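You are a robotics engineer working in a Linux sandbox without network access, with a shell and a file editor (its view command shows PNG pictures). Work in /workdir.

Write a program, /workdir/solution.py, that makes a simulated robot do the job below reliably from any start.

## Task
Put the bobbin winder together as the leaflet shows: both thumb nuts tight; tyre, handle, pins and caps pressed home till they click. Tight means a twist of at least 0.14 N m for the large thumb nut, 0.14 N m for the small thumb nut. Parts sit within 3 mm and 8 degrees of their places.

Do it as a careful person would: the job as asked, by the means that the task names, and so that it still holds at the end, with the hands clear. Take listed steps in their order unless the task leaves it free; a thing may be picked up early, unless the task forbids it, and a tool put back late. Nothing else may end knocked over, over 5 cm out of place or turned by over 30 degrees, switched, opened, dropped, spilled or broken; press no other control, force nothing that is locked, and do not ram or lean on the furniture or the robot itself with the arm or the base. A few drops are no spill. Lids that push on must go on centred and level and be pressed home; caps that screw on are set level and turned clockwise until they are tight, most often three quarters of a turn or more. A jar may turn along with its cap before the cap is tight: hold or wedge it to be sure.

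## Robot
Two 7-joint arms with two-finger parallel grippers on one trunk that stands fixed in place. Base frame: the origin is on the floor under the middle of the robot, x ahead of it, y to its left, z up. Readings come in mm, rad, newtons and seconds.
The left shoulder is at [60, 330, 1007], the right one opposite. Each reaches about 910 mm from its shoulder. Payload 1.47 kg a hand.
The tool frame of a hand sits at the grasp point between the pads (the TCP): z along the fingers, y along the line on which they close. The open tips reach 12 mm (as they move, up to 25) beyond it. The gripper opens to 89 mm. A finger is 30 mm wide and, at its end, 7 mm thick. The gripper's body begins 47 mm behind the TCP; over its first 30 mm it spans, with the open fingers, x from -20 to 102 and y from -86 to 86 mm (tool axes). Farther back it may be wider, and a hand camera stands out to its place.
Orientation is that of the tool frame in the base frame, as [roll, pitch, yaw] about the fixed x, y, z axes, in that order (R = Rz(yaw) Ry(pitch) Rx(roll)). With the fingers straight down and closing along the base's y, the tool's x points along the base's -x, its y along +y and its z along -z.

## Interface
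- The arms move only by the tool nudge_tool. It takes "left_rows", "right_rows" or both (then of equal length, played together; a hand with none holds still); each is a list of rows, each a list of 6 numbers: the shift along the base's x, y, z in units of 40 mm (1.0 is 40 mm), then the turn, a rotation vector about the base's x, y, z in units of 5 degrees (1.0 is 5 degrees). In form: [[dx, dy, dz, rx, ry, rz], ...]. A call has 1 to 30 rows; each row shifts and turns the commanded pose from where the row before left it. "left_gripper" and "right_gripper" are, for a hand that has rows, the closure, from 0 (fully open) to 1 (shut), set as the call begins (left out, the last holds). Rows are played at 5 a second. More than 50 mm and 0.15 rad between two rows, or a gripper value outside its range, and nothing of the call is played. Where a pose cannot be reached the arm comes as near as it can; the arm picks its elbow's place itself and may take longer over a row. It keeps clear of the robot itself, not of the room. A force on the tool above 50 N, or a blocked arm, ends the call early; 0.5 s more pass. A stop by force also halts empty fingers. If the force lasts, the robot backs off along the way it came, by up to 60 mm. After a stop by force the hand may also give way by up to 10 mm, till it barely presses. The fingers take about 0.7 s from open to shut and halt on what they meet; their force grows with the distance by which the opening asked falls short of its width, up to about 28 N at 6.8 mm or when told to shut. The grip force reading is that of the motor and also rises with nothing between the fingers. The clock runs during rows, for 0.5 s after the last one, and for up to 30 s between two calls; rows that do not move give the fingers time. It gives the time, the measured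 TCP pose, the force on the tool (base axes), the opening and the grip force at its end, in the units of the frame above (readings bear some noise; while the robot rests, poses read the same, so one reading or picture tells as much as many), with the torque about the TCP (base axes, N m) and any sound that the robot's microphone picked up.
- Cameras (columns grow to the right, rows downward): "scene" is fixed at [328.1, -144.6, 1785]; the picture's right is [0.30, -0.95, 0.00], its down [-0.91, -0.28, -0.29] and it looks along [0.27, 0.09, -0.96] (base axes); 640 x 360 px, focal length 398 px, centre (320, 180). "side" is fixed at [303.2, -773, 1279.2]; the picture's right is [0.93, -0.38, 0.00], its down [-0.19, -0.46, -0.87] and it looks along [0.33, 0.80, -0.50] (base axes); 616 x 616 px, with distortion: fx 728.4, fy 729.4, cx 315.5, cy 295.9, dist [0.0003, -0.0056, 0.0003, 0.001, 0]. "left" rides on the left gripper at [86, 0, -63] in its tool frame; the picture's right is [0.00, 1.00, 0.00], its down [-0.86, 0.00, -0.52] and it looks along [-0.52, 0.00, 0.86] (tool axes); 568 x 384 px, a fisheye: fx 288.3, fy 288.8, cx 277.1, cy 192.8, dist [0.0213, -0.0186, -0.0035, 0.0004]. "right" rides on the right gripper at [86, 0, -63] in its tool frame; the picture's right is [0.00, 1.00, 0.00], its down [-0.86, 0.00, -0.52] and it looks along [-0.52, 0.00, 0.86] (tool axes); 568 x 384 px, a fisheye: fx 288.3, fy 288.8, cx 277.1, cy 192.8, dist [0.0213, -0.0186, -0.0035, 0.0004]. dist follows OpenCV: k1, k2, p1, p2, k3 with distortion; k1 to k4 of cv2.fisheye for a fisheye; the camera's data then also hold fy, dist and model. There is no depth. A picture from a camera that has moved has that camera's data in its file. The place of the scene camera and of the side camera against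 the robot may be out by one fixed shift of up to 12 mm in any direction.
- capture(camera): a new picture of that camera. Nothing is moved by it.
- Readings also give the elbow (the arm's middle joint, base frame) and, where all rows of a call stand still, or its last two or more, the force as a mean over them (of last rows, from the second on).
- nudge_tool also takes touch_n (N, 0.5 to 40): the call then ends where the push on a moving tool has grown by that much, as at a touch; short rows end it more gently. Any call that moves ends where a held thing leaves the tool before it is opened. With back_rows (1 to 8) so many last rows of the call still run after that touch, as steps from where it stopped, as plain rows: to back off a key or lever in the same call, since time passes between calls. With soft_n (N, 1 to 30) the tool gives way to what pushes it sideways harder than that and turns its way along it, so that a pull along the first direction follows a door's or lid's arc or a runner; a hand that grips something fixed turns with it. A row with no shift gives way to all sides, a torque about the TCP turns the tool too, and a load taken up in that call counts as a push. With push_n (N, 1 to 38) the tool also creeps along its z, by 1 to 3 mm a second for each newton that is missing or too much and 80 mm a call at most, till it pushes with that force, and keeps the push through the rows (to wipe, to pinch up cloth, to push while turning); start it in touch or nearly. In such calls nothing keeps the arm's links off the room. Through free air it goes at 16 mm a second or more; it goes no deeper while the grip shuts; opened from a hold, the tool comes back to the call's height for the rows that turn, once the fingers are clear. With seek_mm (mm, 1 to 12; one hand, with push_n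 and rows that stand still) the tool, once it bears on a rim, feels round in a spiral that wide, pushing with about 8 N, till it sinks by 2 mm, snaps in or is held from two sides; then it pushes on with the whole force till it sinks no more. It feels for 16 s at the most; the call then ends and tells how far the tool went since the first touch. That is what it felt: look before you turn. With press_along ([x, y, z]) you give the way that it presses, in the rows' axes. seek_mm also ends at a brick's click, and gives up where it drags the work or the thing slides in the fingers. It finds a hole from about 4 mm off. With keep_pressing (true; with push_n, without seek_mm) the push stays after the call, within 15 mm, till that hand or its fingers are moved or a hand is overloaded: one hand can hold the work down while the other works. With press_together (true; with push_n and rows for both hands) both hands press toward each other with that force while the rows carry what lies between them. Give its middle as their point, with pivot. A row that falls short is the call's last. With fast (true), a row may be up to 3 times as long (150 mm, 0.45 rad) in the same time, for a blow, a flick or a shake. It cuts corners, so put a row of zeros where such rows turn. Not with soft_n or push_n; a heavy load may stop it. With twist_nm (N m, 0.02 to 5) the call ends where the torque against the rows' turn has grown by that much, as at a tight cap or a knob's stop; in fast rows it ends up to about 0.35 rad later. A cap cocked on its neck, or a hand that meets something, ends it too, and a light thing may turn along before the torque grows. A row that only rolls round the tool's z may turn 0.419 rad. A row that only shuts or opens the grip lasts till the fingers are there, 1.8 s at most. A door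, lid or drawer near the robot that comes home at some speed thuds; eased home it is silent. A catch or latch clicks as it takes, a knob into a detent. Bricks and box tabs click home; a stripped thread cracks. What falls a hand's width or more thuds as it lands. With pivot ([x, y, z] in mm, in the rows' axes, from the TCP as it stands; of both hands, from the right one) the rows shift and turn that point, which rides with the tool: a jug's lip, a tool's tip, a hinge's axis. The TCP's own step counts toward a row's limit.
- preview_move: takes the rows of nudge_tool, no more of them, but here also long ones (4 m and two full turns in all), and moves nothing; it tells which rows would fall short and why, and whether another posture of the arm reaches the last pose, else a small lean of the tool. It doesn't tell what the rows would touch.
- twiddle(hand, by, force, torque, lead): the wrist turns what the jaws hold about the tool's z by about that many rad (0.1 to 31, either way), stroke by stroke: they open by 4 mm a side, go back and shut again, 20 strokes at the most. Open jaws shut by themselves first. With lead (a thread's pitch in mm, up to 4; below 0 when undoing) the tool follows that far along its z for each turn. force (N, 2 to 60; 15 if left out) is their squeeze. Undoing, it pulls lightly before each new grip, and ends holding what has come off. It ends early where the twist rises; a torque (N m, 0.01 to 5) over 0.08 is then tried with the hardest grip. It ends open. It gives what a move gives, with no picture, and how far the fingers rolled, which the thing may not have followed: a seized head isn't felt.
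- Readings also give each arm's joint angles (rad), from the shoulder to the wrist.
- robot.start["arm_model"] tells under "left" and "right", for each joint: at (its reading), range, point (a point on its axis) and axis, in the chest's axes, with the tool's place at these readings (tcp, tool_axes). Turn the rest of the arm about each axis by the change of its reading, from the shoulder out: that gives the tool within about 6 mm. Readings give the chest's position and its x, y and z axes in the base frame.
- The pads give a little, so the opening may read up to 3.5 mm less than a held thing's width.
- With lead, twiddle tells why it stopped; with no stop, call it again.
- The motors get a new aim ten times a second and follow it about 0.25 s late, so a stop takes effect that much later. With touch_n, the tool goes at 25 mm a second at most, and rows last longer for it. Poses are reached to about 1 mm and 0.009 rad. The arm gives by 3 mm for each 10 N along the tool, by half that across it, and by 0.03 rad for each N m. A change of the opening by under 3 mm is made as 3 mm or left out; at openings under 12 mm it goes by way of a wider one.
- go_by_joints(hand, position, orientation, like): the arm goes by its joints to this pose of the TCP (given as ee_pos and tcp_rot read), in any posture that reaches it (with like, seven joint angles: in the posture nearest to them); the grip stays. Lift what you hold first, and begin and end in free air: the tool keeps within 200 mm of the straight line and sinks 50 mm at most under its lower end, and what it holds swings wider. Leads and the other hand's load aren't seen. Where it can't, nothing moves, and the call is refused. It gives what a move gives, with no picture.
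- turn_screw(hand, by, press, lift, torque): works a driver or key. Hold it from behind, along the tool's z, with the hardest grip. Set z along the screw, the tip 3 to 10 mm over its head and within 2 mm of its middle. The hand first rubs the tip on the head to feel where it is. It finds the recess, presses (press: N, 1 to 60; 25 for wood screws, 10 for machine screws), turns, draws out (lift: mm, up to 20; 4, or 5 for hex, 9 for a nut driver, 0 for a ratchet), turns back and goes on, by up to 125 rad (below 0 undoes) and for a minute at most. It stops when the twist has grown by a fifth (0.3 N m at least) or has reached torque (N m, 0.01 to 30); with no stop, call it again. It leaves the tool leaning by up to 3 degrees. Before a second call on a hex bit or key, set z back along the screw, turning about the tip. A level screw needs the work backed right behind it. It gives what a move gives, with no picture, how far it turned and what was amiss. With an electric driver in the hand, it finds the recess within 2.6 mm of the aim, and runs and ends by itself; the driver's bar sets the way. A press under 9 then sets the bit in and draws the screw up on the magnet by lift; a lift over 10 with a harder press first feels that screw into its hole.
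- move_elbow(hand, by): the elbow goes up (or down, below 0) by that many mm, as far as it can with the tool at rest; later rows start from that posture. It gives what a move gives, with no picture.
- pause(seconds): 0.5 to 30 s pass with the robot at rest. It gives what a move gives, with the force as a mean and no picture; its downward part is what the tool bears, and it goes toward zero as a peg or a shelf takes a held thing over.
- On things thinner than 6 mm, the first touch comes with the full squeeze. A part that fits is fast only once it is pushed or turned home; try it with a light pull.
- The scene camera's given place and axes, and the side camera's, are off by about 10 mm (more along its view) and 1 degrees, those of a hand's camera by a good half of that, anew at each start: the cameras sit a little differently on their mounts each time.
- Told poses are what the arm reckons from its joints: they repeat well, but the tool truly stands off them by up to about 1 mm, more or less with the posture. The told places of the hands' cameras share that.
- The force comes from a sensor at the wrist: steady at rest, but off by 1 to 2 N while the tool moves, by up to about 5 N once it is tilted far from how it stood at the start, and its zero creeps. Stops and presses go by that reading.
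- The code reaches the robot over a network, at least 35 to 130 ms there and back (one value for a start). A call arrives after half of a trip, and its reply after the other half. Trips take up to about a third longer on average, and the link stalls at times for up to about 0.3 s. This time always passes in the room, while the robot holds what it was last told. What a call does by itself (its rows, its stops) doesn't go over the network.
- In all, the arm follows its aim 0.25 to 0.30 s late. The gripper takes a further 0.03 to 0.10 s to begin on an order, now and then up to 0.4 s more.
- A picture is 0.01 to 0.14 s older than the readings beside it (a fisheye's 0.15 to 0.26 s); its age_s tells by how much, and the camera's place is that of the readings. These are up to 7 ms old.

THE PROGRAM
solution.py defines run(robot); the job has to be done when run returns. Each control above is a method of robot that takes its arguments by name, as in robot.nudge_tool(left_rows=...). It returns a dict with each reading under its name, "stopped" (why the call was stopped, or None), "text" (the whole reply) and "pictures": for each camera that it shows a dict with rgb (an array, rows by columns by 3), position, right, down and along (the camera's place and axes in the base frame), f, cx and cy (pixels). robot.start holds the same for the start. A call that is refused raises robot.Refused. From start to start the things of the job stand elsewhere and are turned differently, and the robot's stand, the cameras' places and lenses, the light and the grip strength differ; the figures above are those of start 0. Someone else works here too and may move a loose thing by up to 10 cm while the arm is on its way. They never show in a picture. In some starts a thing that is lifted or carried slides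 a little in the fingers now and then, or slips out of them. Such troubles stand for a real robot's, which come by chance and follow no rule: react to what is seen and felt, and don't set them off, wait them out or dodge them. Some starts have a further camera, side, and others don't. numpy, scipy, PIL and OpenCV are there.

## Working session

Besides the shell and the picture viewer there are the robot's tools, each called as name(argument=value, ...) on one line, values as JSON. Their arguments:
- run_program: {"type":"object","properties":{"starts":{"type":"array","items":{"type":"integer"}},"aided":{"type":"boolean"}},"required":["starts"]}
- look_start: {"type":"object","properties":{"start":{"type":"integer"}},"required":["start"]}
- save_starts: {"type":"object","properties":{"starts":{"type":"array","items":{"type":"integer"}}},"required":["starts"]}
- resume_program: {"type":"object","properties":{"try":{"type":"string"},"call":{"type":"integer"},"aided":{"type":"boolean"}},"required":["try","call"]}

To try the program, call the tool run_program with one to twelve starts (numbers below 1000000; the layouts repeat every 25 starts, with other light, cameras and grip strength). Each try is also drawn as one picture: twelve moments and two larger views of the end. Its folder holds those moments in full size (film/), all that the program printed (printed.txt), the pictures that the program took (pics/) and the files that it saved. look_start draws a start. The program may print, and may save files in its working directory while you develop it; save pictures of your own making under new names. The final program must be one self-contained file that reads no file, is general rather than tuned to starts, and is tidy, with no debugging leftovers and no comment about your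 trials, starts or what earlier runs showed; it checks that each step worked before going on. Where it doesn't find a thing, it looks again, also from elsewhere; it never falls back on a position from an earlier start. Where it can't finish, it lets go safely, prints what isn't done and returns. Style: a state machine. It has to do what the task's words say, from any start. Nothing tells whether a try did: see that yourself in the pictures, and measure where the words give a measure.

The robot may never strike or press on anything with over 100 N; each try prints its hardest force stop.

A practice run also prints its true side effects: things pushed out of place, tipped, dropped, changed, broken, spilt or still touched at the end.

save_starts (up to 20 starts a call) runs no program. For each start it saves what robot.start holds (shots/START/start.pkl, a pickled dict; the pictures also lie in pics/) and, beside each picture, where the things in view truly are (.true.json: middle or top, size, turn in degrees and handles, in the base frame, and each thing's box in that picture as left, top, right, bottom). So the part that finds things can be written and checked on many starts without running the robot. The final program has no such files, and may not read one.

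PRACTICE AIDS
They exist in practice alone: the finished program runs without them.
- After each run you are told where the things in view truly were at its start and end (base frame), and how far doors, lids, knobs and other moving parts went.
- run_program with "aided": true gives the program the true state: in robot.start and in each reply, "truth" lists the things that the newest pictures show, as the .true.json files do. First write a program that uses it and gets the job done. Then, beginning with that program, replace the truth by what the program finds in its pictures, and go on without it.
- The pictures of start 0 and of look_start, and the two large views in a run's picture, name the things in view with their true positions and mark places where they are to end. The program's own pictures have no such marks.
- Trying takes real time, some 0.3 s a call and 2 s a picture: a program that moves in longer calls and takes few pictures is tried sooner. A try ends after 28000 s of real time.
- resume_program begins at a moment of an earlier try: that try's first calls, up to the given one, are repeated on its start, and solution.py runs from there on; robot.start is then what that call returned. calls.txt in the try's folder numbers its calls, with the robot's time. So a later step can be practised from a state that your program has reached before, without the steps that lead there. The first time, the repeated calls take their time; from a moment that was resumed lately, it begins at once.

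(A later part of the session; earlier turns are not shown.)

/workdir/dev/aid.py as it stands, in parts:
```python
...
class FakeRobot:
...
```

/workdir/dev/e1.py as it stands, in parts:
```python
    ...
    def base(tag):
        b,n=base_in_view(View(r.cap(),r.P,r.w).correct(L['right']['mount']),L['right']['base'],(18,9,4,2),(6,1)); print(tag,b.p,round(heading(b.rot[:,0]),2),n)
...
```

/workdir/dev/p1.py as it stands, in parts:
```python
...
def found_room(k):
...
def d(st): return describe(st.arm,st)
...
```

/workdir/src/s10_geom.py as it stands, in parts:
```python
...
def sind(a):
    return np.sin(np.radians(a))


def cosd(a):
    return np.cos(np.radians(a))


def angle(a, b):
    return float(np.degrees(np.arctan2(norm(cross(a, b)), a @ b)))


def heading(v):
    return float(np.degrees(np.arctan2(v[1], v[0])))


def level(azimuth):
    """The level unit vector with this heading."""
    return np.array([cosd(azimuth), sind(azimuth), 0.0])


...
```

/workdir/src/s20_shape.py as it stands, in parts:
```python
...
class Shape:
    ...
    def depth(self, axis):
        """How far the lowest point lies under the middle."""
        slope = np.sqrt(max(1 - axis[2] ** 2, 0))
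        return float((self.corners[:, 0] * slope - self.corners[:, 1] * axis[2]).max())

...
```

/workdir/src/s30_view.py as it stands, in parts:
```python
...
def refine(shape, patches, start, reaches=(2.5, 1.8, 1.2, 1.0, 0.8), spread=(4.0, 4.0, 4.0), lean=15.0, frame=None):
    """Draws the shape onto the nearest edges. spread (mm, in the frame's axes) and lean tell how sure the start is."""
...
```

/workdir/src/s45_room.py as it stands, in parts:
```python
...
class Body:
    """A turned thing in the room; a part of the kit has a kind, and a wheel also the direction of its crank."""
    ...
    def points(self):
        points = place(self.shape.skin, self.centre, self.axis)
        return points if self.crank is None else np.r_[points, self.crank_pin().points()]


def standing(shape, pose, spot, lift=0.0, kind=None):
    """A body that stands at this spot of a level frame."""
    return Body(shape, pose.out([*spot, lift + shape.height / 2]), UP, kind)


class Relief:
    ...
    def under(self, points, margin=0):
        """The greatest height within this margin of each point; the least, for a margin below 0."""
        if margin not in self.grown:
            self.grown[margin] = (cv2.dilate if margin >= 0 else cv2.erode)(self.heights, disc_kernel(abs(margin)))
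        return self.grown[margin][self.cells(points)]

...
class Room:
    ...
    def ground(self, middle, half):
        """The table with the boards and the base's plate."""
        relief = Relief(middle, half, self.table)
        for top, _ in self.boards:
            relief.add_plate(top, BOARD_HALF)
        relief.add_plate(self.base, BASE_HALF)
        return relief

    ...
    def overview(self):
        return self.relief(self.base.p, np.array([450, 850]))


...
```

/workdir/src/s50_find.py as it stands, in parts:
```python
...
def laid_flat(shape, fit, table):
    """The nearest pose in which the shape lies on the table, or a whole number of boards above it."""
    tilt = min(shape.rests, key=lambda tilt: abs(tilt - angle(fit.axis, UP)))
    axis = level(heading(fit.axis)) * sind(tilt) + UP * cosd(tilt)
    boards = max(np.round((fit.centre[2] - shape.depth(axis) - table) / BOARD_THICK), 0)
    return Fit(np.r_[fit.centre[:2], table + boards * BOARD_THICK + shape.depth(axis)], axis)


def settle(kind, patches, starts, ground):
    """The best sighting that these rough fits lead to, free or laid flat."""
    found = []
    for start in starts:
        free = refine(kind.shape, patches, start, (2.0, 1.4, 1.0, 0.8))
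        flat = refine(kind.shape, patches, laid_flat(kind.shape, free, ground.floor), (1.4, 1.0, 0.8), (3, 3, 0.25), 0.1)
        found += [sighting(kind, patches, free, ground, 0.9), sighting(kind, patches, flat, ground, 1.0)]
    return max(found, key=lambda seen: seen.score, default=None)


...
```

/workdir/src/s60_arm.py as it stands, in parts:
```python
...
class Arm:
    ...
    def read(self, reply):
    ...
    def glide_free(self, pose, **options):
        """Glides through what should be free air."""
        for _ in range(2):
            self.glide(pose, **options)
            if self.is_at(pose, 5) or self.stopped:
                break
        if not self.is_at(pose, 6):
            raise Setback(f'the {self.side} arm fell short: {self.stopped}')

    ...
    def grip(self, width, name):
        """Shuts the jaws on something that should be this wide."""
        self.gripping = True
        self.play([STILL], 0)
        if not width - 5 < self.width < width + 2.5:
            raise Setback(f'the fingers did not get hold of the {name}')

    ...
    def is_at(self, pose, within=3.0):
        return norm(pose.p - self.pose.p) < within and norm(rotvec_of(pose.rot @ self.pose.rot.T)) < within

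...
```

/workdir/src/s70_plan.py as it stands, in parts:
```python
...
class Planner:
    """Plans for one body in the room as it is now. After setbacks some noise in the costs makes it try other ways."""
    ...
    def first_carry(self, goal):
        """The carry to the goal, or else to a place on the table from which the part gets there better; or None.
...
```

```bash
cd /workdir; cat src/s20_shape.py; sed -n 1,174p src/s45_room.py
```

```text
from s10_geom import *
# ----------------------------------------------------------------------------
# Turned shapes
# ----------------------------------------------------------------------------


class Shape:
    """A turned body, given by its profile: (radius, height) corners from the foot's bore outward, up and back in.

    Points in the shape's own frame have z along its axis and their origin at half its height.
    """

    CELL = 0.1

    def __init__(self, profile):
        corners = np.array(profile, float)
        self.height = corners[:, 1].max()
        self.radius = corners[:, 0].max()
        self.size = float(np.hypot(self.radius, self.height / 2))
        self.corners = corners - [0, self.height / 2]
        self.next = np.roll(self.corners, -1, 0)
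        side = self.next - self.corners
        self.length = np.linalg.norm(side, axis=1)
        self.normal = np.c_[side[:, 1], -side[:, 0]] / self.length[:, None]
        self.real = np.maximum(self.corners[:, 0], self.next[:, 0]) > 0
        grid = np.zeros((int(self.height / self.CELL) + 5, int(self.radius / self.CELL) + 5), np.uint8)
        cv2.fillPoly(grid, [np.round(corners / self.CELL + [0, 2]).astype(np.int32)], 1)
        self.solid = cv2.erode(grid, np.ones((3, 3), np.uint8)) > 0
        self.outlines = {}

    def seen(self, points, eye):
        """Which of these points on the surface the body does not hide from the eye."""
        steps = np.r_[0.4, np.arange(0.8, 2 * self.size, 0.8)]
        path = points[:, None] + unit(eye - points)[:, None] * steps[:, None]
        col = np.minimum(np.hypot(path[..., 0], path[..., 1]) / self.CELL, self.solid.shape[1] - 1).astype(int)
        row = np.clip((path[..., 2] + self.height / 2) / self.CELL + 2.5, 0, self.solid.shape[0] - 1).astype(int)
        return ~self.solid[row, col].any(1)

    def outline(self, polar, distance):
        """Points, tangents and weights of the edges that an eye in the x-z plane sees."""
        key = (int(round(polar / 3)), int(round(np.log(distance) / 0.2)))
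        if key not in self.outlines:
            eye = np.exp(0.2 * key[1]) * np.array([sind(3 * key[0] + 0.1), 0, cosd(3 * key[0] + 0.1)])
            pieces = [*self._rims(eye), *self._flanks(eye)]
            points, tangents, weights = (np.concatenate(column) for column in zip(*pieces))
            keep = weights > 0
            keep[keep] = self.seen(points[keep], eye)
            self.outlines[key] = points[keep], tangents[keep], weights[keep]
        return self.outlines[key]

    def _rims(self, eye):
        for i, (r, z) in enumerate(self.corners):
            if r == 0:
                continue
            count = int(np.clip(2.2 * r, 10, 48))
            a = (np.arange(count) + 0.5) * 2 * np.pi / count
            radial = np.c_[np.cos(a), np.sin(a), np.zeros(count)]
            points, tangents = radial * r + z * UP, cross(UP, radial)
            sight = unit(eye - points)
            before, after = self.normal[i - 1], self.normal[i]
            facing = [((radial * n[0] + n[1] * UP) * sight).sum(1) > 0 for n in (before, after)]
            convex = before[0] * after[1] - before[1] * after[0] > 0
            crease = 0.5 * (before @ after < cosd(30))
            weight = np.where(facing[0] != facing[1], 1.0 * convex, crease * facing[0])
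            yield points, tangents, weight * np.linalg.norm(cross(tangents, sight), axis=1) * 2 * np.pi * r / count

    def _flanks(self, eye):
        for a, b, n, length in zip(self.corners, self.next, self.normal, self.length):
            if n[0] < 0.2 or length < 1.2:
                continue
            cosine = (n @ a - n[1] * eye[2]) / (n[0] * eye[0])
            if abs(cosine) < 1:
                count = int(np.ceil(length / 2.8))
                rz = a + (b - a) * ((np.arange(count) + 0.5) / count)[:, None]
                for sign in (1, -1):
                    plane = np.array([[cosine, sign * np.sqrt(1 - cosine ** 2), 0], UP])
                    points, tangents = rz @ plane, np.tile((b - a) / length @ plane, (count, 1))
                    shown = np.linalg.norm(cross(tangents, unit(eye - points)), axis=1)
                    yield points, tangents, shown * length / count

    def edges(self, centre, axis, eye):
        """The outline in the base frame."""
        sight = eye - centre
        first = unit(sight - (sight @ axis) * axis + 1e-6)
        frame = np.array([first, cross(axis, first), axis])
        points, tangents, weights = self.outline(angle(sight, axis), norm(sight))
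        return centre + points @ frame, tangents @ frame, weights

    def girth(self, heights, margin):
        """The outer radius at these heights, with a margin all round."""
        radii = (self.solid * np.arange(self.solid.shape[1])).max(1) * self.CELL + margin
        inside = np.abs(heights) < self.height / 2 + margin
        return inside * radii[np.clip((heights + self.height / 2) / self.CELL + 2, 4, len(radii) - 6).astype(int)]

    def depth(self, axis):
        """How far the lowest point lies under the middle."""
        slope = np.sqrt(max(1 - axis[2] ** 2, 0))
        return float((self.corners[:, 0] * slope - self.corners[:, 1] * axis[2]).max())

    @cached_property
    def balance(self):
        """The height of the centre of mass over the middle."""
        masses = self.solid @ np.arange(self.solid.shape[1])
        return float(masses @ (np.arange(len(masses)) - 2) / masses.sum() * self.CELL - self.height / 2)

    @cached_property
    def rests(self):
        """The tilts of the axis at which the body can lie on level ground."""
        hull = cv2.convexHull(np.r_[self.corners, self.corners * [-1, 1]].astype(np.float32))[:, 0].astype(float)
        tilts = []
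        for a, b in zip(hull, np.roll(hull, -1, 0)):
            side = unit(b - a)
            margin = min(side @ ([0, self.balance] - a), side @ (b - [0, self.balance]))
            if side[1] >= 0 and margin > 2.3:
                tilts.append(float(np.degrees(np.arctan2(abs(side[1]), side[0]))))
        return sorted(tilts)

    @cached_property
    def tipping(self):
        """The tilt up to which the body falls back onto its foot."""
        foot = self.corners[self.corners[:, 1] < 1.1 - self.height / 2, 0].max()
        return float(np.degrees(np.arctan2(foot, self.balance + self.height / 2)))

    @cached_property
    def skin(self):
        """Points all over the surface, close enough for a millimetre grid."""
        rings = []
        for a, b, length in zip(self.corners[self.real], self.next[self.real], self.length[self.real]):
            for r, z in np.linspace(a, b, int(np.ceil(length / 0.7)), endpoint=False):
                around = np.linspace(0, 2 * np.pi, int(2 * np.pi * r / 0.7) + 1, endpoint=False)
                rings.append(np.c_[r * np.cos(around), r * np.sin(around), np.full(len(around), z)])
        return np.concatenate(rings)


def place(points, centre, axis):
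    """Points of a shape's own frame in the base frame."""
    return centre + points @ np.array([*across(axis), axis])
from s35_base import *
from s40_kin import *
# ----------------------------------------------------------------------------
# The room as a map of heights, and the hand as a cloud of points
# ----------------------------------------------------------------------------

BOARD_HALF = np.array([130.0, 120.0])
BOARD_THICK = 8.0
PEG, SOCKET = rod(3.5, 7, 0.8), tube(3, 8, 12)
BOSS = Shape([(0, 0), (6, 0), (6, 8), (2.5, 8), (2.5, 14), (0, 14)])
BOARD_PEGS = (
    {(-95, -85): BOSS, (-95, -25): BOSS, (-95, 30): PEG, (-20, -70): BOSS, (-20, 0): PEG,
     (75, -70): SOCKET, (75, 0): PEG, (75, 70): SOCKET},
    {(-95, 87): PEG, (-95, 25): PEG, (-95, -89): PEG, (-25, 87): PEG, (-25, 25): PEG, (65, -48): PEG},
)


@dataclass(eq=False)
class Body:
    """A turned thing in the room; a part of the kit has a kind, and a wheel also the direction of its crank."""

    shape: Shape
    centre: np.ndarray
    axis: np.ndarray
    kind: Kind = None
    crank: np.ndarray = None

    @property
    def foot(self):
        return self.centre - self.axis * self.shape.height / 2

    def moved(self, pose):
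        crank = None if self.crank is None else pose.rot @ self.crank
        return Body(self.shape, pose.out(self.centre), pose.rot @ self.axis, self.kind, crank)

    def crank_pin(self):
        centre = self.foot + CRANK_RADIUS * self.crank + (WHEEL_FACE + CRANK_PIN.height / 2) * self.axis
        return Body(CRANK_PIN, centre, self.axis)

    def points(self):
        points = place(self.shape.skin, self.centre, self.axis)
        return points if self.crank is None else np.r_[points, self.crank_pin().points()]


def standing(shape, pose, spot, lift=0.0, kind=None):
    """A body that stands at this spot of a level frame."""
    return Body(shape, pose.out([*spot, lift + shape.height / 2]), UP, kind)


class Relief:
    """Heights on a millimetre grid round a place."""

    def __init__(self, middle, half, floor):
        self.corner, self.floor = np.round(np.asarray(middle[:2]) - half), floor
        self.heights = np.full((2 * np.broadcast_to(half, 2)).astype(int), floor, np.float32)
        self.grown = {}

    def cells(self, points):
        index = (points[..., :2] - self.corner + 0.5).astype(np.int32)
        return (np.clip(index[..., 0], 0, self.heights.shape[0] - 1),
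                np.clip(index[..., 1], 0, self.heights.shape[1] - 1))

    def add_points(self, points):
        np.maximum.at(self.heights, self.cells(points), points[:, 2].astype(np.float32))
        return self

    def add_plate(self, top, half):
        corners = top.out(rectangle(half))
        mask = np.zeros(self.heights.shape, np.uint8)
        cv2.fillConvexPoly(mask, np.round((corners[:, :2] - self.corner)[:, ::-1] * 16).astype(np.int32), 1, shift=4)
        self.heights[mask > 0] = np.maximum(self.heights[mask > 0], top.p[2])

    def under(self, points, margin=0):
        """The greatest height within this margin of each point; the least, for a margin below 0."""
        if margin not in self.grown:
            self.grown[margin] = (cv2.dilate if margin >= 0 else cv2.erode)(self.heights, disc_kernel(abs(margin)))
        return self.grown[margin][self.cells(points)]

    def gap(self, points, margin):
        """How far the lowest of these points (along the last axis but one) stays above the heights."""
        return (points[..., 2] - self.under(points, margin)).min(-1)


class Room:
    """All that is known of the work place."""

    def __init__(self, base):
        self.base = base
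        self.table = base.p[2] - BASE_THICK
        self.boards = []        # (pose of the top, pegs)
        self.bulky = np.zeros((0, 3))
        self.front = -np.inf    # where the table ends toward the robot
        self.loose = []
        self.fixtures = [standing(shape, base, spot) for spot, shape in FIXTURES.items()]
        self.fitted = {}        # step: body

    def mounted(self):
        return self.fixtures + list(self.fitted.values())

    def move_base(self, base):
        for body in self.mounted():
            vars(body).update(vars(body.moved(base @ self.base.inverse())))
        self.base = base

    def wheel(self):
        return next((body for body in self.fitted.values() if body.kind is WHEEL), None)

    def seat_of(self, step):
        """The step's part as it is to end; the handle goes where the wheel's crank is."""
        post = step.post
        if post is CRANK_POST and self.wheel():
            post = self.base.into(self.wheel().crank_pin().centre)[:2]
        return standing(step.kind.shape, self.base, post, step.seat, step.kind)

    def pegs(self):
        return [standing(shape, top, spot) for top, pegs in self.boards for spot, shape in pegs.items()]

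    def rims(self):
        """The corners of the rectangles that the base and the boards show."""
        rims = [self.base.out(rectangle(half, z)) for half, z in ((LINE_HALF, 0), (BASE_HALF, 0), (BASE_HALF, -BASE_THICK))]
        return rims + [top.out(rectangle(BOARD_HALF, z)) for top, _ in self.boards for z in (0, -BOARD_THICK)]

    def ground(self, middle, half):
        """The table with the boards and the base's plate."""
        relief = Relief(middle, half, self.table)
        for top, _ in self.boards:
            relief.add_plate(top, BOARD_HALF)
        relief.add_plate(self.base, BASE_HALF)
        return relief

    def relief(self, middle, half=280, without=()):
        relief = self.ground(middle, half)
        inside = (np.abs(self.bulky[:, :2] - middle[:2]) < half).all(1)
        for shift in itertools.product((0, 1), (0, 1), (0,)):
            relief.add_points(self.bulky[inside] + shift)
        for body in self.mounted() + self.pegs() + self.loose:
            if body not in without and (np.abs(body.centre[:2] - middle[:2]) < half).all():
                relief.add_points(body.points())
        return relief

    def overview(self):
        return self.relief(self.base.p, np.array([450, 850]))


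def prism(outline, half, spacing):
    """Points on a prism: its outline (n x 2) gives the last two coordinates, and it spans +-half in the first."""
    outline = np.array(outline, float)
    rim = np.concatenate([np.linspace(a, b, int(np.ceil(norm(b - a) / spacing)), endpoint=False)
                          for a, b in zip(outline, np.roll(outline, -1, 0))])
    grid = np.stack(np.meshgrid(*(np.arange(lo, hi, spacing) for lo, hi in zip(rim.min(0), rim.max(0)))), -1)
    face = np.array([p for p in grid.reshape(-1, 2)
                     if cv2.pointPolygonTest(outline.astype(np.float32), tuple(p), True) > spacing / 2]).reshape(-1, 2)
    layers = np.linspace(-half, half, int(np.ceil(2 * half / spacing)) + 1)
    return np.concatenate([np.c_[np.full(len(rim), x), rim] for x in layers]
                          + [np.c_[np.full(len(face), x), face] for x in (-half, half)])


PAD_HALF, PAD_LENGTH = 16.0, 38.0
FINGER = np.r_[prism([(0, 0), (7, 0), (7, -PAD_LENGTH), (0, -PAD_LENGTH)], PAD_HALF, 3.6),
               prism([(8, -8), (12, -8), (12, -PAD_LENGTH), (8, -PAD_LENGTH)], 11, 4.5)]
KNUCKLE = prism([(7, -38), (18, -38), (32, -60), (53, -72), (12, -72)], 17, 10)
HOUSING = np.concatenate([
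    prism([(-26, -47), (26, -47), (38, -85), (38, -155), (-38, -155), (-38, -85)], 52, 14),
    prism([(-36, -84), (-59, -84), (-59, -122), (-36, -122)], 17, 12),
    prism([(78, -84), (101, -71), (111, -92), (89, -105), (38, -135), (38, -110)], 20, 10),
    prism([(-45, -155), (45, -155), (45, -290), (-45, -290)], 45, 30)])[:, [1, 0, 2]]


@lru_cache(64)
def hand_points(width):
    """Points of the fingers, and of the rest of the hand, in the tool's frame."""
    shift = np.array([0, width / 2, tip_reach(width)])
    fingers, knuckles = (np.r_[part + shift, (part + shift) * [1, -1, 1]] for part in (FINGER, KNUCKLE))
    return fingers, np.r_[knuckles, HOUSING]
```

```bash
cd /workdir; for k in 0 1 2 3; do echo == $k; grep "   seen" runs/024_start$k/out.txt | sed -E 's/ +/ /g; s/moved \[[^]]*\]//; s/ hd [-0-9]+//; s/ [a-z_]+:[0-9]+//g; s/ seen //' | awk '{printf "%s | ", $0} NR%2==0 {print ""}' | cut -c1-200; echo; done; python - <<'EOF'
import sys; sys.path[:0]=['/workdir/src','/workdir/dev']
from s80_job import *
for k in KINDS: print(k.name,np.round(k.shape.rests,1),round(k.shape.tipping),round(k.shape.balance,1))
EOF
```

```text
== 0
spacer [638.5 -24.9 745.9]  tilt 0 m 0.57 c 0.55 | spacer [ 836.8 -165.3 746.1]  tilt 0 m 0.53 c 0.58 | 
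spacer [722.9 452.2 757.5]  tilt 1 m 0.54 c 0.42 | thread guide [684.9 86.8 763.2]  tilt 90 m 0.30 c 0.57 | 
spacer [761. 32.8 762.3]  tilt 0 m 0.57 c 0.59 | spacer [561.9 27.4 745.8]  tilt 4 m 0.53 c 0.58 | 
bobbin spindle [ 713.1 -350.6 762.9]  tilt 0 m 0.41 c 0.81 | rubber tyre [727.2 -61.9 752.3]  tilt 35 m 0.65 c 0.65 | 
rubber tyre [604.6 134.5 745.5]  tilt 0 m 0.52 c 0.54 | drive wheel [ 619.6 -377.3 753.3]  tilt 1 m 0.52 c 0.40 | 
large thumb nut [566.3 -35. 747.2]  tilt 2 m 0.43 c 0.68 | crank handle [589.2 63.5 750. ]  tilt 88 m 0.59 c 0.55 | 
crank handle [604.2 89.1 759.5]  tilt 0 m 0.54 c 0.45 | tension disc [610.9 361.3 759.7]  tilt 0 m 0.47 c 0.77 | 
tension disc [606.1 301.4 759. ]  tilt 3 m 0.50 c 0.76 | tension spring [530.9 411.2 747.1]  tilt 0 m 0.35 c 0.80 | 
small thumb nut [722.4 451.5 755.3]  tilt 6 m 0.50 c 0.52 | small thumb nut [604.7 90.1 747.5]  tilt 4 m 0.49 c 0.54 | 
small thumb nut [605.6 89.1 746.9]  tilt 4 m 0.53 c 0.55 | small thumb nut [605.3 89.6 747.4]  tilt 6 m 0.45 c 0.56 | 
small thumb nut [572.5 102.2 747.5]  tilt 180 m 0.45 c 0.46 | small thumb nut [607.3 89.1 747.4]  tilt 180 m 0.49 c 0.47 | 
small thumb nut [608. 90. 747.5]  tilt 180 m 0.48 c 0.47 | small thumb nut [607.7 90.3 746.9]  tilt 178 m 0.49 c 0.46 | 
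small thumb nut [608.1 90.5 747. ]  tilt 179 m 0.50 c 0.46 | small thumb nut [608.4 90.6 747. ]  tilt 179 m 0.48 c 0.47 | 
small thumb nut [607.4 89.6 746.8]  tilt 179 m 0.51 c 0.48 | small thumb nut [608.3 90.8 747.4]  tilt 180 m 0.47 c 0.48 | 

== 1
thread guide [829.6 18.9 747.6]  tilt 90 m 0.47 c 0.63 | spacer [ 760. -271.3 753.1]  tilt 0 m 0.47 c 0.35 | 
spacer [ 775.1 -225.8 753.1]  tilt 0 m 0.48 c 0.40 | bobbin spindle [588.7 26.4 761.6]  tilt 0 m 0.44 c 0.78 | 
bobbin spindle [585.7 31.7 761.7]  tilt 0 m 0.36 c 0.78 | rubber tyre [627.2 -99.7 744.9]  tilt 0 m 0.67 c 0.45 | 
drive wheel [ 758.9 -409.3 760.4]  tilt 0 m 0.53 c 0.44 | large thumb nut [ 570.3 -236.1 754.6]  tilt 2 m 0.38 c 0.68 | 
crank handle [ 811.3 -182.9 756.9]  tilt 88 m 0.68 c 0.65 | crank handle [608.1 33.4 758.5]  tilt 0 m 0.70 c 0.46 | 
tension disc [608.7 237.6 758.7]  tilt 0 m 0.48 c 0.79 | tension disc [607. 177.8 758.7]  tilt 0 m 0.51 c 0.78 | 
tension spring [688.6 336.6 754.8]  tilt 5 m 0.44 c 0.75 | tension spring [608.4 22.9 745.7]  tilt 3 m 0.47 c 0.79 | 
small thumb nut [736.5 427.9 746.7]  tilt 0 m 0.51 c 0.61 | spool pin [728.4 169.9 756.6]  tilt 99 m 0.46 c 0.67 | 
felt pad [682.7 191.2 757.9]  tilt 0 m 0.45 c 0.65 | spool pin [727.9 170.1 757.1]  tilt 99 m 0.51 c 0.68 | 
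spool pin [600.8 52.7 748.2]  tilt 98 m 0.43 c 0.77 | thread guide [586.6 -42.1 747.2]  tilt 90 m 0.43 c 0.62 | 
thread guide [607.4 -10.7 747.2]  tilt 88 m 0.44 c 0.62 | felt pad [607.4 31.3 742.6]  tilt 1 m 0.53 c 0.68 | 
brass bobbin [ 624.8 -391.1 754. ]  tilt 0 m 0.72 c 0.50 | cotton spool [778.7 258.2 769.8]  tilt 0 m 0.57 c 0.69 | 
bobbin cap [ 668.1 -271.6 756. ]  tilt 0 m 0.73 c 0.66 | spool cap [683.9 261. 753.6]  tilt 0 m 0.77 c 0.76 | 
spool cap [691. -91.2 769.3]  tilt 90 m 0.31 c 0.47 | spool cap [800.4 124.5 749.7]  tilt 18 m 0.68 c 0.81 | 
spool cap [606.5 -11.6 745.6]  tilt 0 m 0.77 c 0.77 | 

== 2
spacer [562.3 42.6 745.1]  tilt 3 m 0.41 c 0.52 | spacer [ 638.5 -292.2 752.2]  tilt 0 m 0.53 c 0.34 | 
bobbin spindle [ 585.9 -442. 748.9]  tilt 100 m 0.37 c 0.69 | bobbin spindle [ 593.3 -103.1 760.9]  tilt 0 m 0.41 c 0.73 | 
rubber tyre [ 681.2 -439.8 744.1]  tilt 0 m 0.69 c 0.44 | drive wheel [ 804.9 -367. 759.4]  tilt 0 m 0.53 c 0.66 | 
large thumb nut [ 718.7 -250.4 753.9]  tilt 3 m 0.46 c 0.54 | crank handle [815. 10.1 747.8]  tilt 88 m 0.61 c 0.41 | 
crank handle [602.8 -85. 747.6]  tilt 88 m 0.68 c 0.57 | crank handle [604.3 -84.8 757.4]  tilt 0 m 0.67 c 0.45 | 
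tension disc [604. 248.2 758.8]  tilt 6 m 0.35 c 0.72 | tension disc [603.9 188.4 758.6]  tilt 1 m 0.56 c 0.70 | 
tension disc [604.8 248.1 757.7]  tilt 0 m 0.51 c 0.76 | tension spring [661.5 468.6 745.2]  tilt 0 m 0.31 c 0.76 | 
small thumb nut [767.4 219.3 754.5]  tilt 5 m 0.38 c 0.50 | small thumb nut [605.3 -76.4 746.1]  tilt 5 m 0.53 c 0.55 | 
small thumb nut [605.7 -76.5 745.7]  tilt 0 m 0.51 c 0.57 | spool pin [528.8 269.7 748.6]  tilt 97 m 0.52 c 0.72 | 
thread guide [595.5 -7.4 746.7]  tilt 89 m 0.40 c 0.61 | thread guide [599.6 -8.6 746.2]  tilt 90 m 0.50 c 0.57 | 
felt pad [679. 202.6 757.1]  tilt 2 m 0.47 c 0.64 | brass bobbin [ 530.5 -242.1 745.4]  tilt 0 m 0.65 c 0.33 | 
cotton spool [774. 271.5 769. ]  tilt 0 m 0.47 c 0.65 | bobbin cap [ 670.8 -261.3 755. ]  tilt 0 m 0.72 c 0.67 | 
spool cap [678.9 272.5 752.7]  tilt 0 m 0.49 c 0.64 | 

== 3
spacer [613.2 -12.6 744.4]  tilt 4 m 0.42 c 0.55 | spacer [829.5 112.7 744.5]  tilt 2 m 0.48 c 0.53 | 
spacer [608.3 2.8 743.9]  tilt 3 m 0.46 c 0.55 | bobbin spindle [623.4 107.2 761.4]  tilt 1 m 0.37 c 0.78 | 
rubber tyre [ 522. -288.5 744.6]  tilt 0 m 0.73 c 0.49 | drive wheel [ 720. -303.8 760.3]  tilt 0 m 0.61 c 0.64 | 
large thumb nut [ 678.6 -394.3 746.6]  tilt 2 m 0.43 c 0.76 | crank handle [608.8 60.1 748.8]  tilt 88 m 0.71 c 0.49 | 
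crank handle [604.5 92. 758.1]  tilt 0 m 0.57 c 0.42 | tension disc [597.6 289.1 759.1]  tilt 4 m 0.47 c 0.79 | 
tension disc [595.7 349.4 758.7]  tilt 3 m 0.45 c 0.80 | tension spring [746.7 321.4 753.8]  tilt 4 m 0.47 c 0.71 | 
small thumb nut [634. 543.3 746.3]  tilt 0 m 0.48 c 0.60 | spool pin [780.7 250.4 751.8]  tilt 90 m 0.46 c 0.77 | 
spool pin [606.1 73.5 748.2]  tilt 99 m 0.38 c 0.74 | thread guide [571.4 161.9 747. ]  tilt 89 m 0.40 c 0.64 | 
felt pad [672.1 306.3 757. ]  tilt 4 m 0.50 c 0.63 | brass bobbin [ 594.4 -350.1 746. ]  tilt 0 m 0.61 c 0.41 | 
cotton spool [764.8 378.8 769.7]  tilt 0 m 0.59 c 0.65 | bobbin cap [ 671.8 -160.5 755.7]  tilt 0 m 0.70 c 0.62 | 
spool cap [670.1 376.2 753.3]  tilt 0 m 0.67 c 0.72 | 

spacer [  0.  90. 180.] 63 0.0
bobbin spindle [ 0.  99.6] 49 -10.0
rubber tyre [  0. 180.] 72 0.0
drive wheel [  0.  90. 180.] 80 -4.4
large thumb nut [  0.  90. 180.] 44 1.2
crank handle [  0.   87.8 180. ] 23 0.4
tension disc [  0. 180.] 67 0.0
tension spring [  0.  90. 180.] 47 0.0
small thumb nut [  0.  90. 180.] 43 0.9
spool pin [98.6] 6 -15.9
thread guide [ 90. 180.] 5 3.0
felt pad [  0. 180.] 83 0.0
brass bobbin [  0.  90. 180.] 59 0.0
cotton spool [  0.  90. 180.] 33 0.0
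bobbin cap [  0.  90. 180.] 48 -0.3
spool cap [  0.  90. 180.] 68 0.0
```

```bash
cd /workdir; cat dev/p1.py; grep -n "^def refine" -A32 src/s30_view.py; ls dev
```

```text
from aid import *
K={k.name:k for k in KINDS}
def found_room(k):
    finds,room=pickle.load(open('/tmp/found%d.pkl'%k,'rb'))
    for b in room.loose: b.kind=K[b.kind.name]; b.shape=b.kind.shape
    T=true_room(k); g=room.relief(room.base.p,np.array([400,800]),without=room.loose)
    for i,b in enumerate(room.loose):
        for x in T.loose:
            if x.kind is b.kind and norm(x.centre-b.centre)<5 and b.kind is not SPOOL_CAP:
                b.crank=x.crank
                if b.kind is not SPOOL_PIN: b.centre,b.axis=x.centre,x.axis
        if b.kind.reversible and b.axis[2]<0: b.axis=-b.axis
        f=laid_flat(b.shape,b,room.table)
        if angle(f.axis,b.axis)<4.5 and abs(f.centre[2]-b.centre[2])<2.5: b.centre,b.axis=f.centre,f.axis
    return room
def d(st): return describe(st.arm,st)
def play(room,arms,quiet=6):
    for step in LEAFLET:
        b=[b for b in room.loose if b.kind is step.kind][0]; post=step.post or (0,-93)
        goal=standing(step.kind.shape,room.base,post,step.seat+1.5,step.kind)
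        for n in range(4):
            t=time.time(); P=Planner(arms,room,b); c=P.first_carry(goal); t=time.time()-t
            if c is None: print('  %-16s NONE'%step.kind.name,b.centre,b.axis,'%.1fs'%t); break
            g=c.put.body
            if c.cost>quiet or t>8 or n>1: print('  %d %-16s tilt %3.0f %-5s c %.1f g %.1f| %s | %s | %.1fs'%(n,step.kind.name,angle(b.axis,UP),c.take.arm.side,c.cost,c.take.grip.cost,d(c.take),d(c.put),t),'' if g is goal else 'STAGE %s %.0f'%(g.centre.round(),angle(g.axis,UP)))
            if g is goal: break
            b.centre,b.axis=g.centre,g.axis
            if angle(b.axis,UP)<40: b.centre=b.centre+UP*(b.shape.height/2-b.shape.depth(b.axis)); b.axis=UP
        room.loose.remove(b); goal.centre=goal.centre-UP*1.5
        if step.kind is WHEEL: goal.crank=level(-90)
        room.fitted[step]=goal
if __name__=='__main__':
  for k in map(int,sys.argv[1:]):
    room=found_room(k); r=FakeRobot(k); arms=[Arm(r,s) for s in ('left','right')]; print('start',k); t0=time.time()
    play(room,arms)
    print('  total %.0fs'%(time.time()-t0))
202:def refine(shape, patches, start, reaches=(2.5, 1.8, 1.2, 1.0, 0.8), spread=(4.0, 4.0, 4.0), lean=15.0, frame=None):
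203-    """Draws the shape onto the nearest edges. spread (mm, in the frame's axes) and lean tell how sure the start is."""
204-    centre, axis = start.centre, start.axis
205-    frame = np.eye(3) if frame is None else frame
206-    for reach in reaches:
207-        offset, belief, weights, slack, gain = edge_terms(shape, patches, centre, axis, reach)
208-        sides = np.array(across(axis))
209-        rows = np.c_[gain[:, :3], gain[:, 3:] @ sides.T]
210-        prior = np.zeros((5, 5))
211-        prior[:3, :3] = frame @ np.diag(np.array(spread) ** -2.0) @ frame.T
212-        prior[3:, 3:] = np.eye(2) / np.radians(lean) ** 2
213-        back = np.r_[start.centre - centre, sides @ cross(axis, start.axis)]
214-        step = np.zeros(5)
215-        for _ in range(3):
216-            trust = 0.3 * weights * belief / slack ** 2 / (1 + ((offset - rows @ step) / (0.45 * reach)) ** 2) ** 2
217-            step = np.linalg.solve(rows.T * trust @ rows + prior, rows.T @ (trust * offset) + prior @ back)
218-        centre, axis = centre + step[:3], unit(axis + cross(step[3:] @ sides, axis))
219-    return judge(shape, patches, centre, axis)
220-
221-
222-def scan(shape, patches, centres, axis):
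223-    """A rough score for the shape at each of these centres, which lie close together."""
224-    middle, scores = centres.mean(0), 0
225-    for patch in patches:
226-        points, tangents, weights = shape.edges(middle, axis, patch.eye)
227-        uv, normals, _ = patch.trace(points, tangents)
228-        layer = np.round(np.arctan2(normals[:, 1], normals[:, 0]) * 8 / np.pi).astype(int) % 8
229-        strides = np.array([1, patch.votes.shape[2]])
230-        cells = layer * patch.votes[0].size + np.round(uv).astype(int) @ strides
231-        shifts = np.round(patch.project(centres) - patch.project(middle)).astype(int) @ strides
232-        scores = scores + patch.votes.take(shifts[:, None] + cells, mode='clip') @ weights.astype(np.float32)
233-    return scores
234-
__pycache__
aid.py
ba0.py
ba1.py
base0.py
cam0.py
collect.py
crops.py
data.py
dims.py
dims2.py
draw.py
e1.py
ex.py
feat.py
harness.py
kin0.py
lab.py
log.py
mont.py
ortho.py
p1.py
p2.py
prof.py
room0.pkl
room1.pkl
room10.pkl
room11.pkl
room2.pkl
room3.pkl
room4.pkl
room5.pkl
room6.pkl
room7.pkl
room8.pkl
room9.pkl
sb.py
short.sh
sides.py
sum.sh
t1.py
t10.py
t11.py
t12.py
t2.py
t3.py
t4.py
t5.py
t6.py
t7.py
t8.py
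t9.py
```

```bash
cd /workdir; python - <<'EOF'
import re
p='src/s50_find.py'; s=open(p).read()
old='''        free = refine(kind.shape, patches, start, (2.0, 1.4, 1.0, 0.8))
        flat = refine(kind.shape, patches, laid_flat(kind.shape, free, ground.floor), (1.4, 1.0, 0.8), (3, 3, 0.25), 0.1)
'''
new='''        free = refine(shape, patches, start, (2.0, 1.4, 1.0, 0.8))
        level_start = laid_flat(shape, free, ground.floor)
        flat = refine(shape, patches, level_start, (1.4, 1.0, 0.8), (3, 3, 0.25), 0.1)
        if abs(level_start.axis[2]) > 0.99 and angle(free.axis, level_start.axis) < min(150 / shape.radius, 12):
            free = refine(shape, patches, Fit(free.centre, level_start.axis), (1.0, 0.8), lean=0.1)
'''
assert old in s; s=s.replace(old,new)
old='''    """The best sighting that these rough fits lead to, free or laid flat."""
    found = []
'''
new='''    """The best sighting that these rough fits lead to, free or laid flat; nothing could prop up a very slight tilt."""
    shape, found = kind.shape, []
'''
assert old in s; s=s.replace(old,new); open(p,'w').write(s)
p='src/s60_arm.py'; s=open(p).read()
old="""            if self.is_at(pose, 5) or self.stopped:
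                break
"""
new="""            if self.is_at(pose, 5) or self.stopped and 'left the tool' not in self.stopped:
                break
"""
assert old in s; s=s.replace(old,new); open(p,'w').write(s)
EOF
cat dev/aid.py | head -60; ls /tmp/found*.pkl
```

```text
from draw import *; from data import *; from s70_plan import *
NAME={'brass spacer':SPACER,'bobbin spindle':SPINDLE,'brass bobbin':BOBBIN,'drive wheel':WHEEL,'tension disc':DISC,'tension spring':SPRING,'felt pad':FELT,'cotton spool':SPOOL,'rubber tyre':TYRE,'bobbin cap':BOBBIN_CAP,'large thumb nut':LARGE_NUT,'crank handle':HANDLE,'small thumb nut':SMALL_NUT,'spool pin':SPOOL_PIN}
def true_room(k):
    """room from truth + survey views (axis of tilted things by search)"""
    f='/workdir/dev/room%d.pkl'%k
    L=survey(k); T=truth(k); room=Room(L['left']['base']); vs=[v for h in ('left','right') for v in L[h]['survey']]
    try: rows=pickle.load(open(f,'rb'))
    except FileNotFoundError:
        rows=[]
        for t in T:
            if t['name'] not in NAME: print('?',t['name']); continue
            kind=NAME[t['name']]; c=np.array(t['centre'])+[0,0,1.]; ax=UP
            if kind is WHEEL: c[2]-=1
            ps=[Patch(v,c,kind.shape.size+8) for v in sorted([v for v in vs if v.shows(c[None])[0]],key=lambda v:norm(v.eye.p-c))[:4]]
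            ft=max((refine(kind.shape,ps,Fit(c,level(a)*sind(t['tilt'])+UP*cosd(t['tilt'])),(3,2,1.5,1),spread=(1,1,1),lean=10 if t['tilt']>2 else .3) for a in range(0,360,15 if t['tilt']>2 else 360)),key=lambda f:f.match)
            rows.append((t['name'],ft.centre,ft.axis,t['yaw'],ft.match))
        pickle.dump(rows,open(f,'wb'))
    for n,c,a,yaw,m in rows: room.loose.append(Body(NAME[n].shape,c,a,NAME[n],level(yaw) if NAME[n] is WHEEL else None))
    felt=[t for t in T if t['name']=='felt pad'][0]; cap=[t for t in T if t['name']=='bobbin cap'][0]
    for t,spot,pegs in ((felt,(-20,-70),BOARD_PEGS[0]),(cap,(-25,25),BOARD_PEGS[1])):
        R=turn([0,0,t['yaw']+90]); room.boards.append((Pose(np.r_[t['centre'][:2],room.table+8]-R@[*spot,0],R),pegs))
    room.loose.append(standing(SPOOL_CAP.shape,room.boards[0][0],(-20,0),0,SPOOL_CAP))
    return room
class FakeRobot:
    def __init__(s,k): s.start=pickle.load(open('/workdir/shots/%d/start.pkl'%k,'rb'))
def describe(arm,st):
    z=st.pose.rot[:,2]; return 'lean %2.0f to %4.0f ytilt %3.0f cam %s open %.0f c %.1f'%(angle(z,-UP),wrap(heading(z)-arm.joints.azimuth(st.pose.p)),np.degrees(np.arcsin(st.pose.rot[2,1])),'top' if st.pose.rot[2,0]>=0 else 'low',st.opening,st.cost)
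if __name__=='__main__':
    for k in map(int,sys.argv[1:]):
        room=true_room(k); r=FakeRobot(k); arms=[Arm(r,s) for s in ('left','right')]; print('start',k)
        for step in LEAFLET:
            bs=[b for b in room.loose if b.kind is step.kind]; post=step.post or (0,-93)
            goal=standing(step.kind.shape,room.base,post,step.seat,step.kind)
            if step.kind is WHEEL: goal.crank=level(-90)
            if bs:
                b=bs[0]; t=time.time(); R1=room.relief(b.centre,without=[b]); R2=room.relief(goal.centre,without=[b])
                if step.kind is WHEEL: goal.crank=None
                cs=[c for c in (best_carry(Stances(a,room,b,R1),Stances(a,room,goal,R2)) for a in arms) if c]
                if step.kind is WHEEL: goal.crank=level(-90)
                if cs:
                    c=min(cs,key=lambda c:c.cost); print('  %-16s %-5s g %.1f | %s | %s | %.1fs'%(step.kind.name,c.arm.side,c.grip.cost,describe(c.arm,c.take),describe(c.arm,c.put),time.time()-t))
                else: print('  %-16s NONE'%step.kind.name,b.centre,b.axis,'%.1fs'%(time.time()-t))
                room.loose.remove(b)
            room.fitted[step]=goal
/tmp/found0.pkl
/tmp/found1.pkl
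/tmp/found10.pkl
/tmp/found11.pkl
/tmp/found2.pkl
/tmp/found3.pkl
/tmp/found4.pkl
/tmp/found5.pkl
/tmp/found6.pkl
/tmp/found7.pkl
/tmp/found8.pkl
/tmp/found9.pkl
```

```bash
cd /workdir; cat > dev/p3.py <<'EOF'
from p1 import *
def settle_tilt(shape,tilt):
    h=lambda t: shape.depth(np.array([sind(t),0,cosd(t)]))+shape.balance*cosd(t)
    t=round(tilt)
    while True:
        n=min([x for x in (t-1,t,t+1) if 0<=x<=180],key=h)
        if n==t: return t
        t=n
def prep(k,step):
    room=found_room(k)
    for s in LEAFLET:
        b=[b for b in room.loose if b.kind is s.kind][0]; room.loose.remove(b)
        if s is step: break
        g=standing(s.kind.shape,room.base,s.post,s.seat,s.kind)
        if s.kind is WHEEL: g.crank=level(-90)
        room.fitted[s]=g
    return room
def drop(room,kind,tilt,rng):
    rel=room.overview()
    while True:
        p=np.r_[rng.uniform(room.front+25,850),room.base.p[1]+rng.uniform(-450,450),0]
        ax=level(rng.uniform(0,360))*sind(tilt)+UP*cosd(tilt); b=Body(kind.shape,p,ax,kind); g=rel.under(b.points(),2)
        if np.ptp(g)<.5 and g[0]<room.table+9: b.centre=np.r_[p[:2],g[0]+kind.shape.depth(ax)]; return b
def solve(room,arms,step,b,show=False):
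    goal=standing(step.kind.shape,room.base,step.post,step.seat+1.5,step.kind); room.loose.append(b); out=[]
    for n in range(6):
        t=time.time(); c=Planner(arms,room,b).first_carry(goal); t=time.time()-t
        if c is None: out.append('NONE'); break
        g=c.put.body; out.append('%.0f>%.0f(c%.0f g%.0f %.0fs)'%(angle(b.axis,UP),angle(g.axis,UP),c.cost,c.take.grip.cost,t))
        if show: print('     ',c.take.arm.side,d(c.take),'|',d(c.put),g.centre.round())
        if g is goal: break
        t=settle_tilt(b.shape,angle(g.axis,UP)); t=min(b.shape.rests,key=lambda r:abs(r-t)); ax=level(heading(g.axis))*sind(t)+UP*cosd(t)
        b.centre,b.axis=g.centre+UP*(b.shape.depth(ax)-b.shape.depth(g.axis)),ax
        if b.kind.reversible and b.axis[2]<0: b.axis=-b.axis
    else: out.append('LOOP')
    room.loose.remove(b); return out
if __name__=='__main__':
    names=sys.argv[1].split(','); tilts=sys.argv[2]; N=int(sys.argv[3]); rng=np.random.default_rng(int(sys.argv[4]) if len(sys.argv)>4 else 0)
    for step in LEAFLET:
        if names!=['all'] and not any(n in step.kind.name for n in names): continue
        for tilt in step.kind.shape.rests:
            if step.kind.reversible and tilt>91 or tilts!='all' and abs(tilt-float(tilts))>12: continue
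            for i in range(N):
                k=int(rng.integers(12)); room=prep(k,step); arms=[Arm(FakeRobot(k),s) for s in ('left','right')]; b=drop(room,step.kind,tilt,rng); at=b.centre.round()
                print('%-15s k%d'%(step.kind.name,k),at[:2],' '.join(solve(room,arms,step,b,len(sys.argv)>5)),flush=True)
EOF
cd dev; (timeout 550 python p3.py nut,cap,handle 180 2 > /tmp/a.txt 2>&1 &) ; timeout 550 python p3.py nut,cap,spacer,spring,bobbin,cotton 90 2 1 > /tmp/b.txt 2>&1; sleep 5; cat /tmp/a.txt /tmp/b.txt
```

```text
large thumb nut k10 [ 616. -473.] 180>180(c12 g3 7s) 180>180(c12 g3 7s) 180>180(c12 g3 7s) 180>180(c12 g3 7s) 180>180(c12 g3 7s) 180>180(c12 g3 6s) LOOP
spacer          k5 [630. -78.] 90>35(c6 g1 1s) 0>0(c2 g2 1s)
spacer          k6 [662.  34.] 90>35(c7 g1 1s) 0>0(c2 g2 1s)
spacer          k10 [ 627. -102.] 90>35(c6 g1 1s) 0>0(c1 g1 1s)
spacer          k9 [ 771. -107.] 90>35(c6 g1 1s) 0>0(c2 g1 1s)
bobbin spindle  k1 [ 620. -316.] 100>27(c8 g2 1s) 0>0(c0 g0 0s)
bobbin spindle  k11 [ 696. -255.] 100>27(c8 g2 1s) 0>0(c0 g0 0s)
large thumb nut k5 [726. 366.] 90>24(c11 g2 3s) 0>0(c1 g0 1s)
large thumb nut k9 [736. 408.] 90>24(c6 g1 1s) 0>0(c1 g0 1s)
tension spring  k9 [ 787. -187.] 90>26(c9 g2 1s) 0>0(c1 g0 1s)
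tension spring  k3 [804. 415.] 90>26(c10 g4 1s) 0>0(c1 g0 1s)
small thumb nut k3 [ 619. -353.] 90>24(c14 g7 2s) 0>0(c0 g0 0s)
small thumb nut k5 [760. 293.] 90>24(c7 g1 1s) 0>0(c0 g0 1s)
brass bobbin    k5 [735. 265.] 90>32(c6 g2 1s) 0>0(c2 g1 1s)
brass bobbin    k2 [579. -27.] 90>32(c6 g1 1s) 0>0(c2 g1 1s)
cotton spool    k9 [ 720. -337.] 90>0(c4 g0 2s) 0>0(c0 g0 0s)
cotton spool    k5 [ 741. -238.] 90>0(c4 g0 1s) 0>0(c0 g0 0s)
bobbin cap      k10 [ 582. -172.] 90>26(c8 g2 1s) 0>0(c1 g1 1s)
bobbin cap      k2 [ 751. -300.] 90>26(c8 g2 1s) 0>0(c2 g1 1s)
spool cap       k6 [615. -81.] 90>35(c6 g1 1s) 0>0(c2 g1 0s)
spool cap       k0 [732. 369.] 90>35(c5 g1 1s) 0>0(c2 g1 0s)
```

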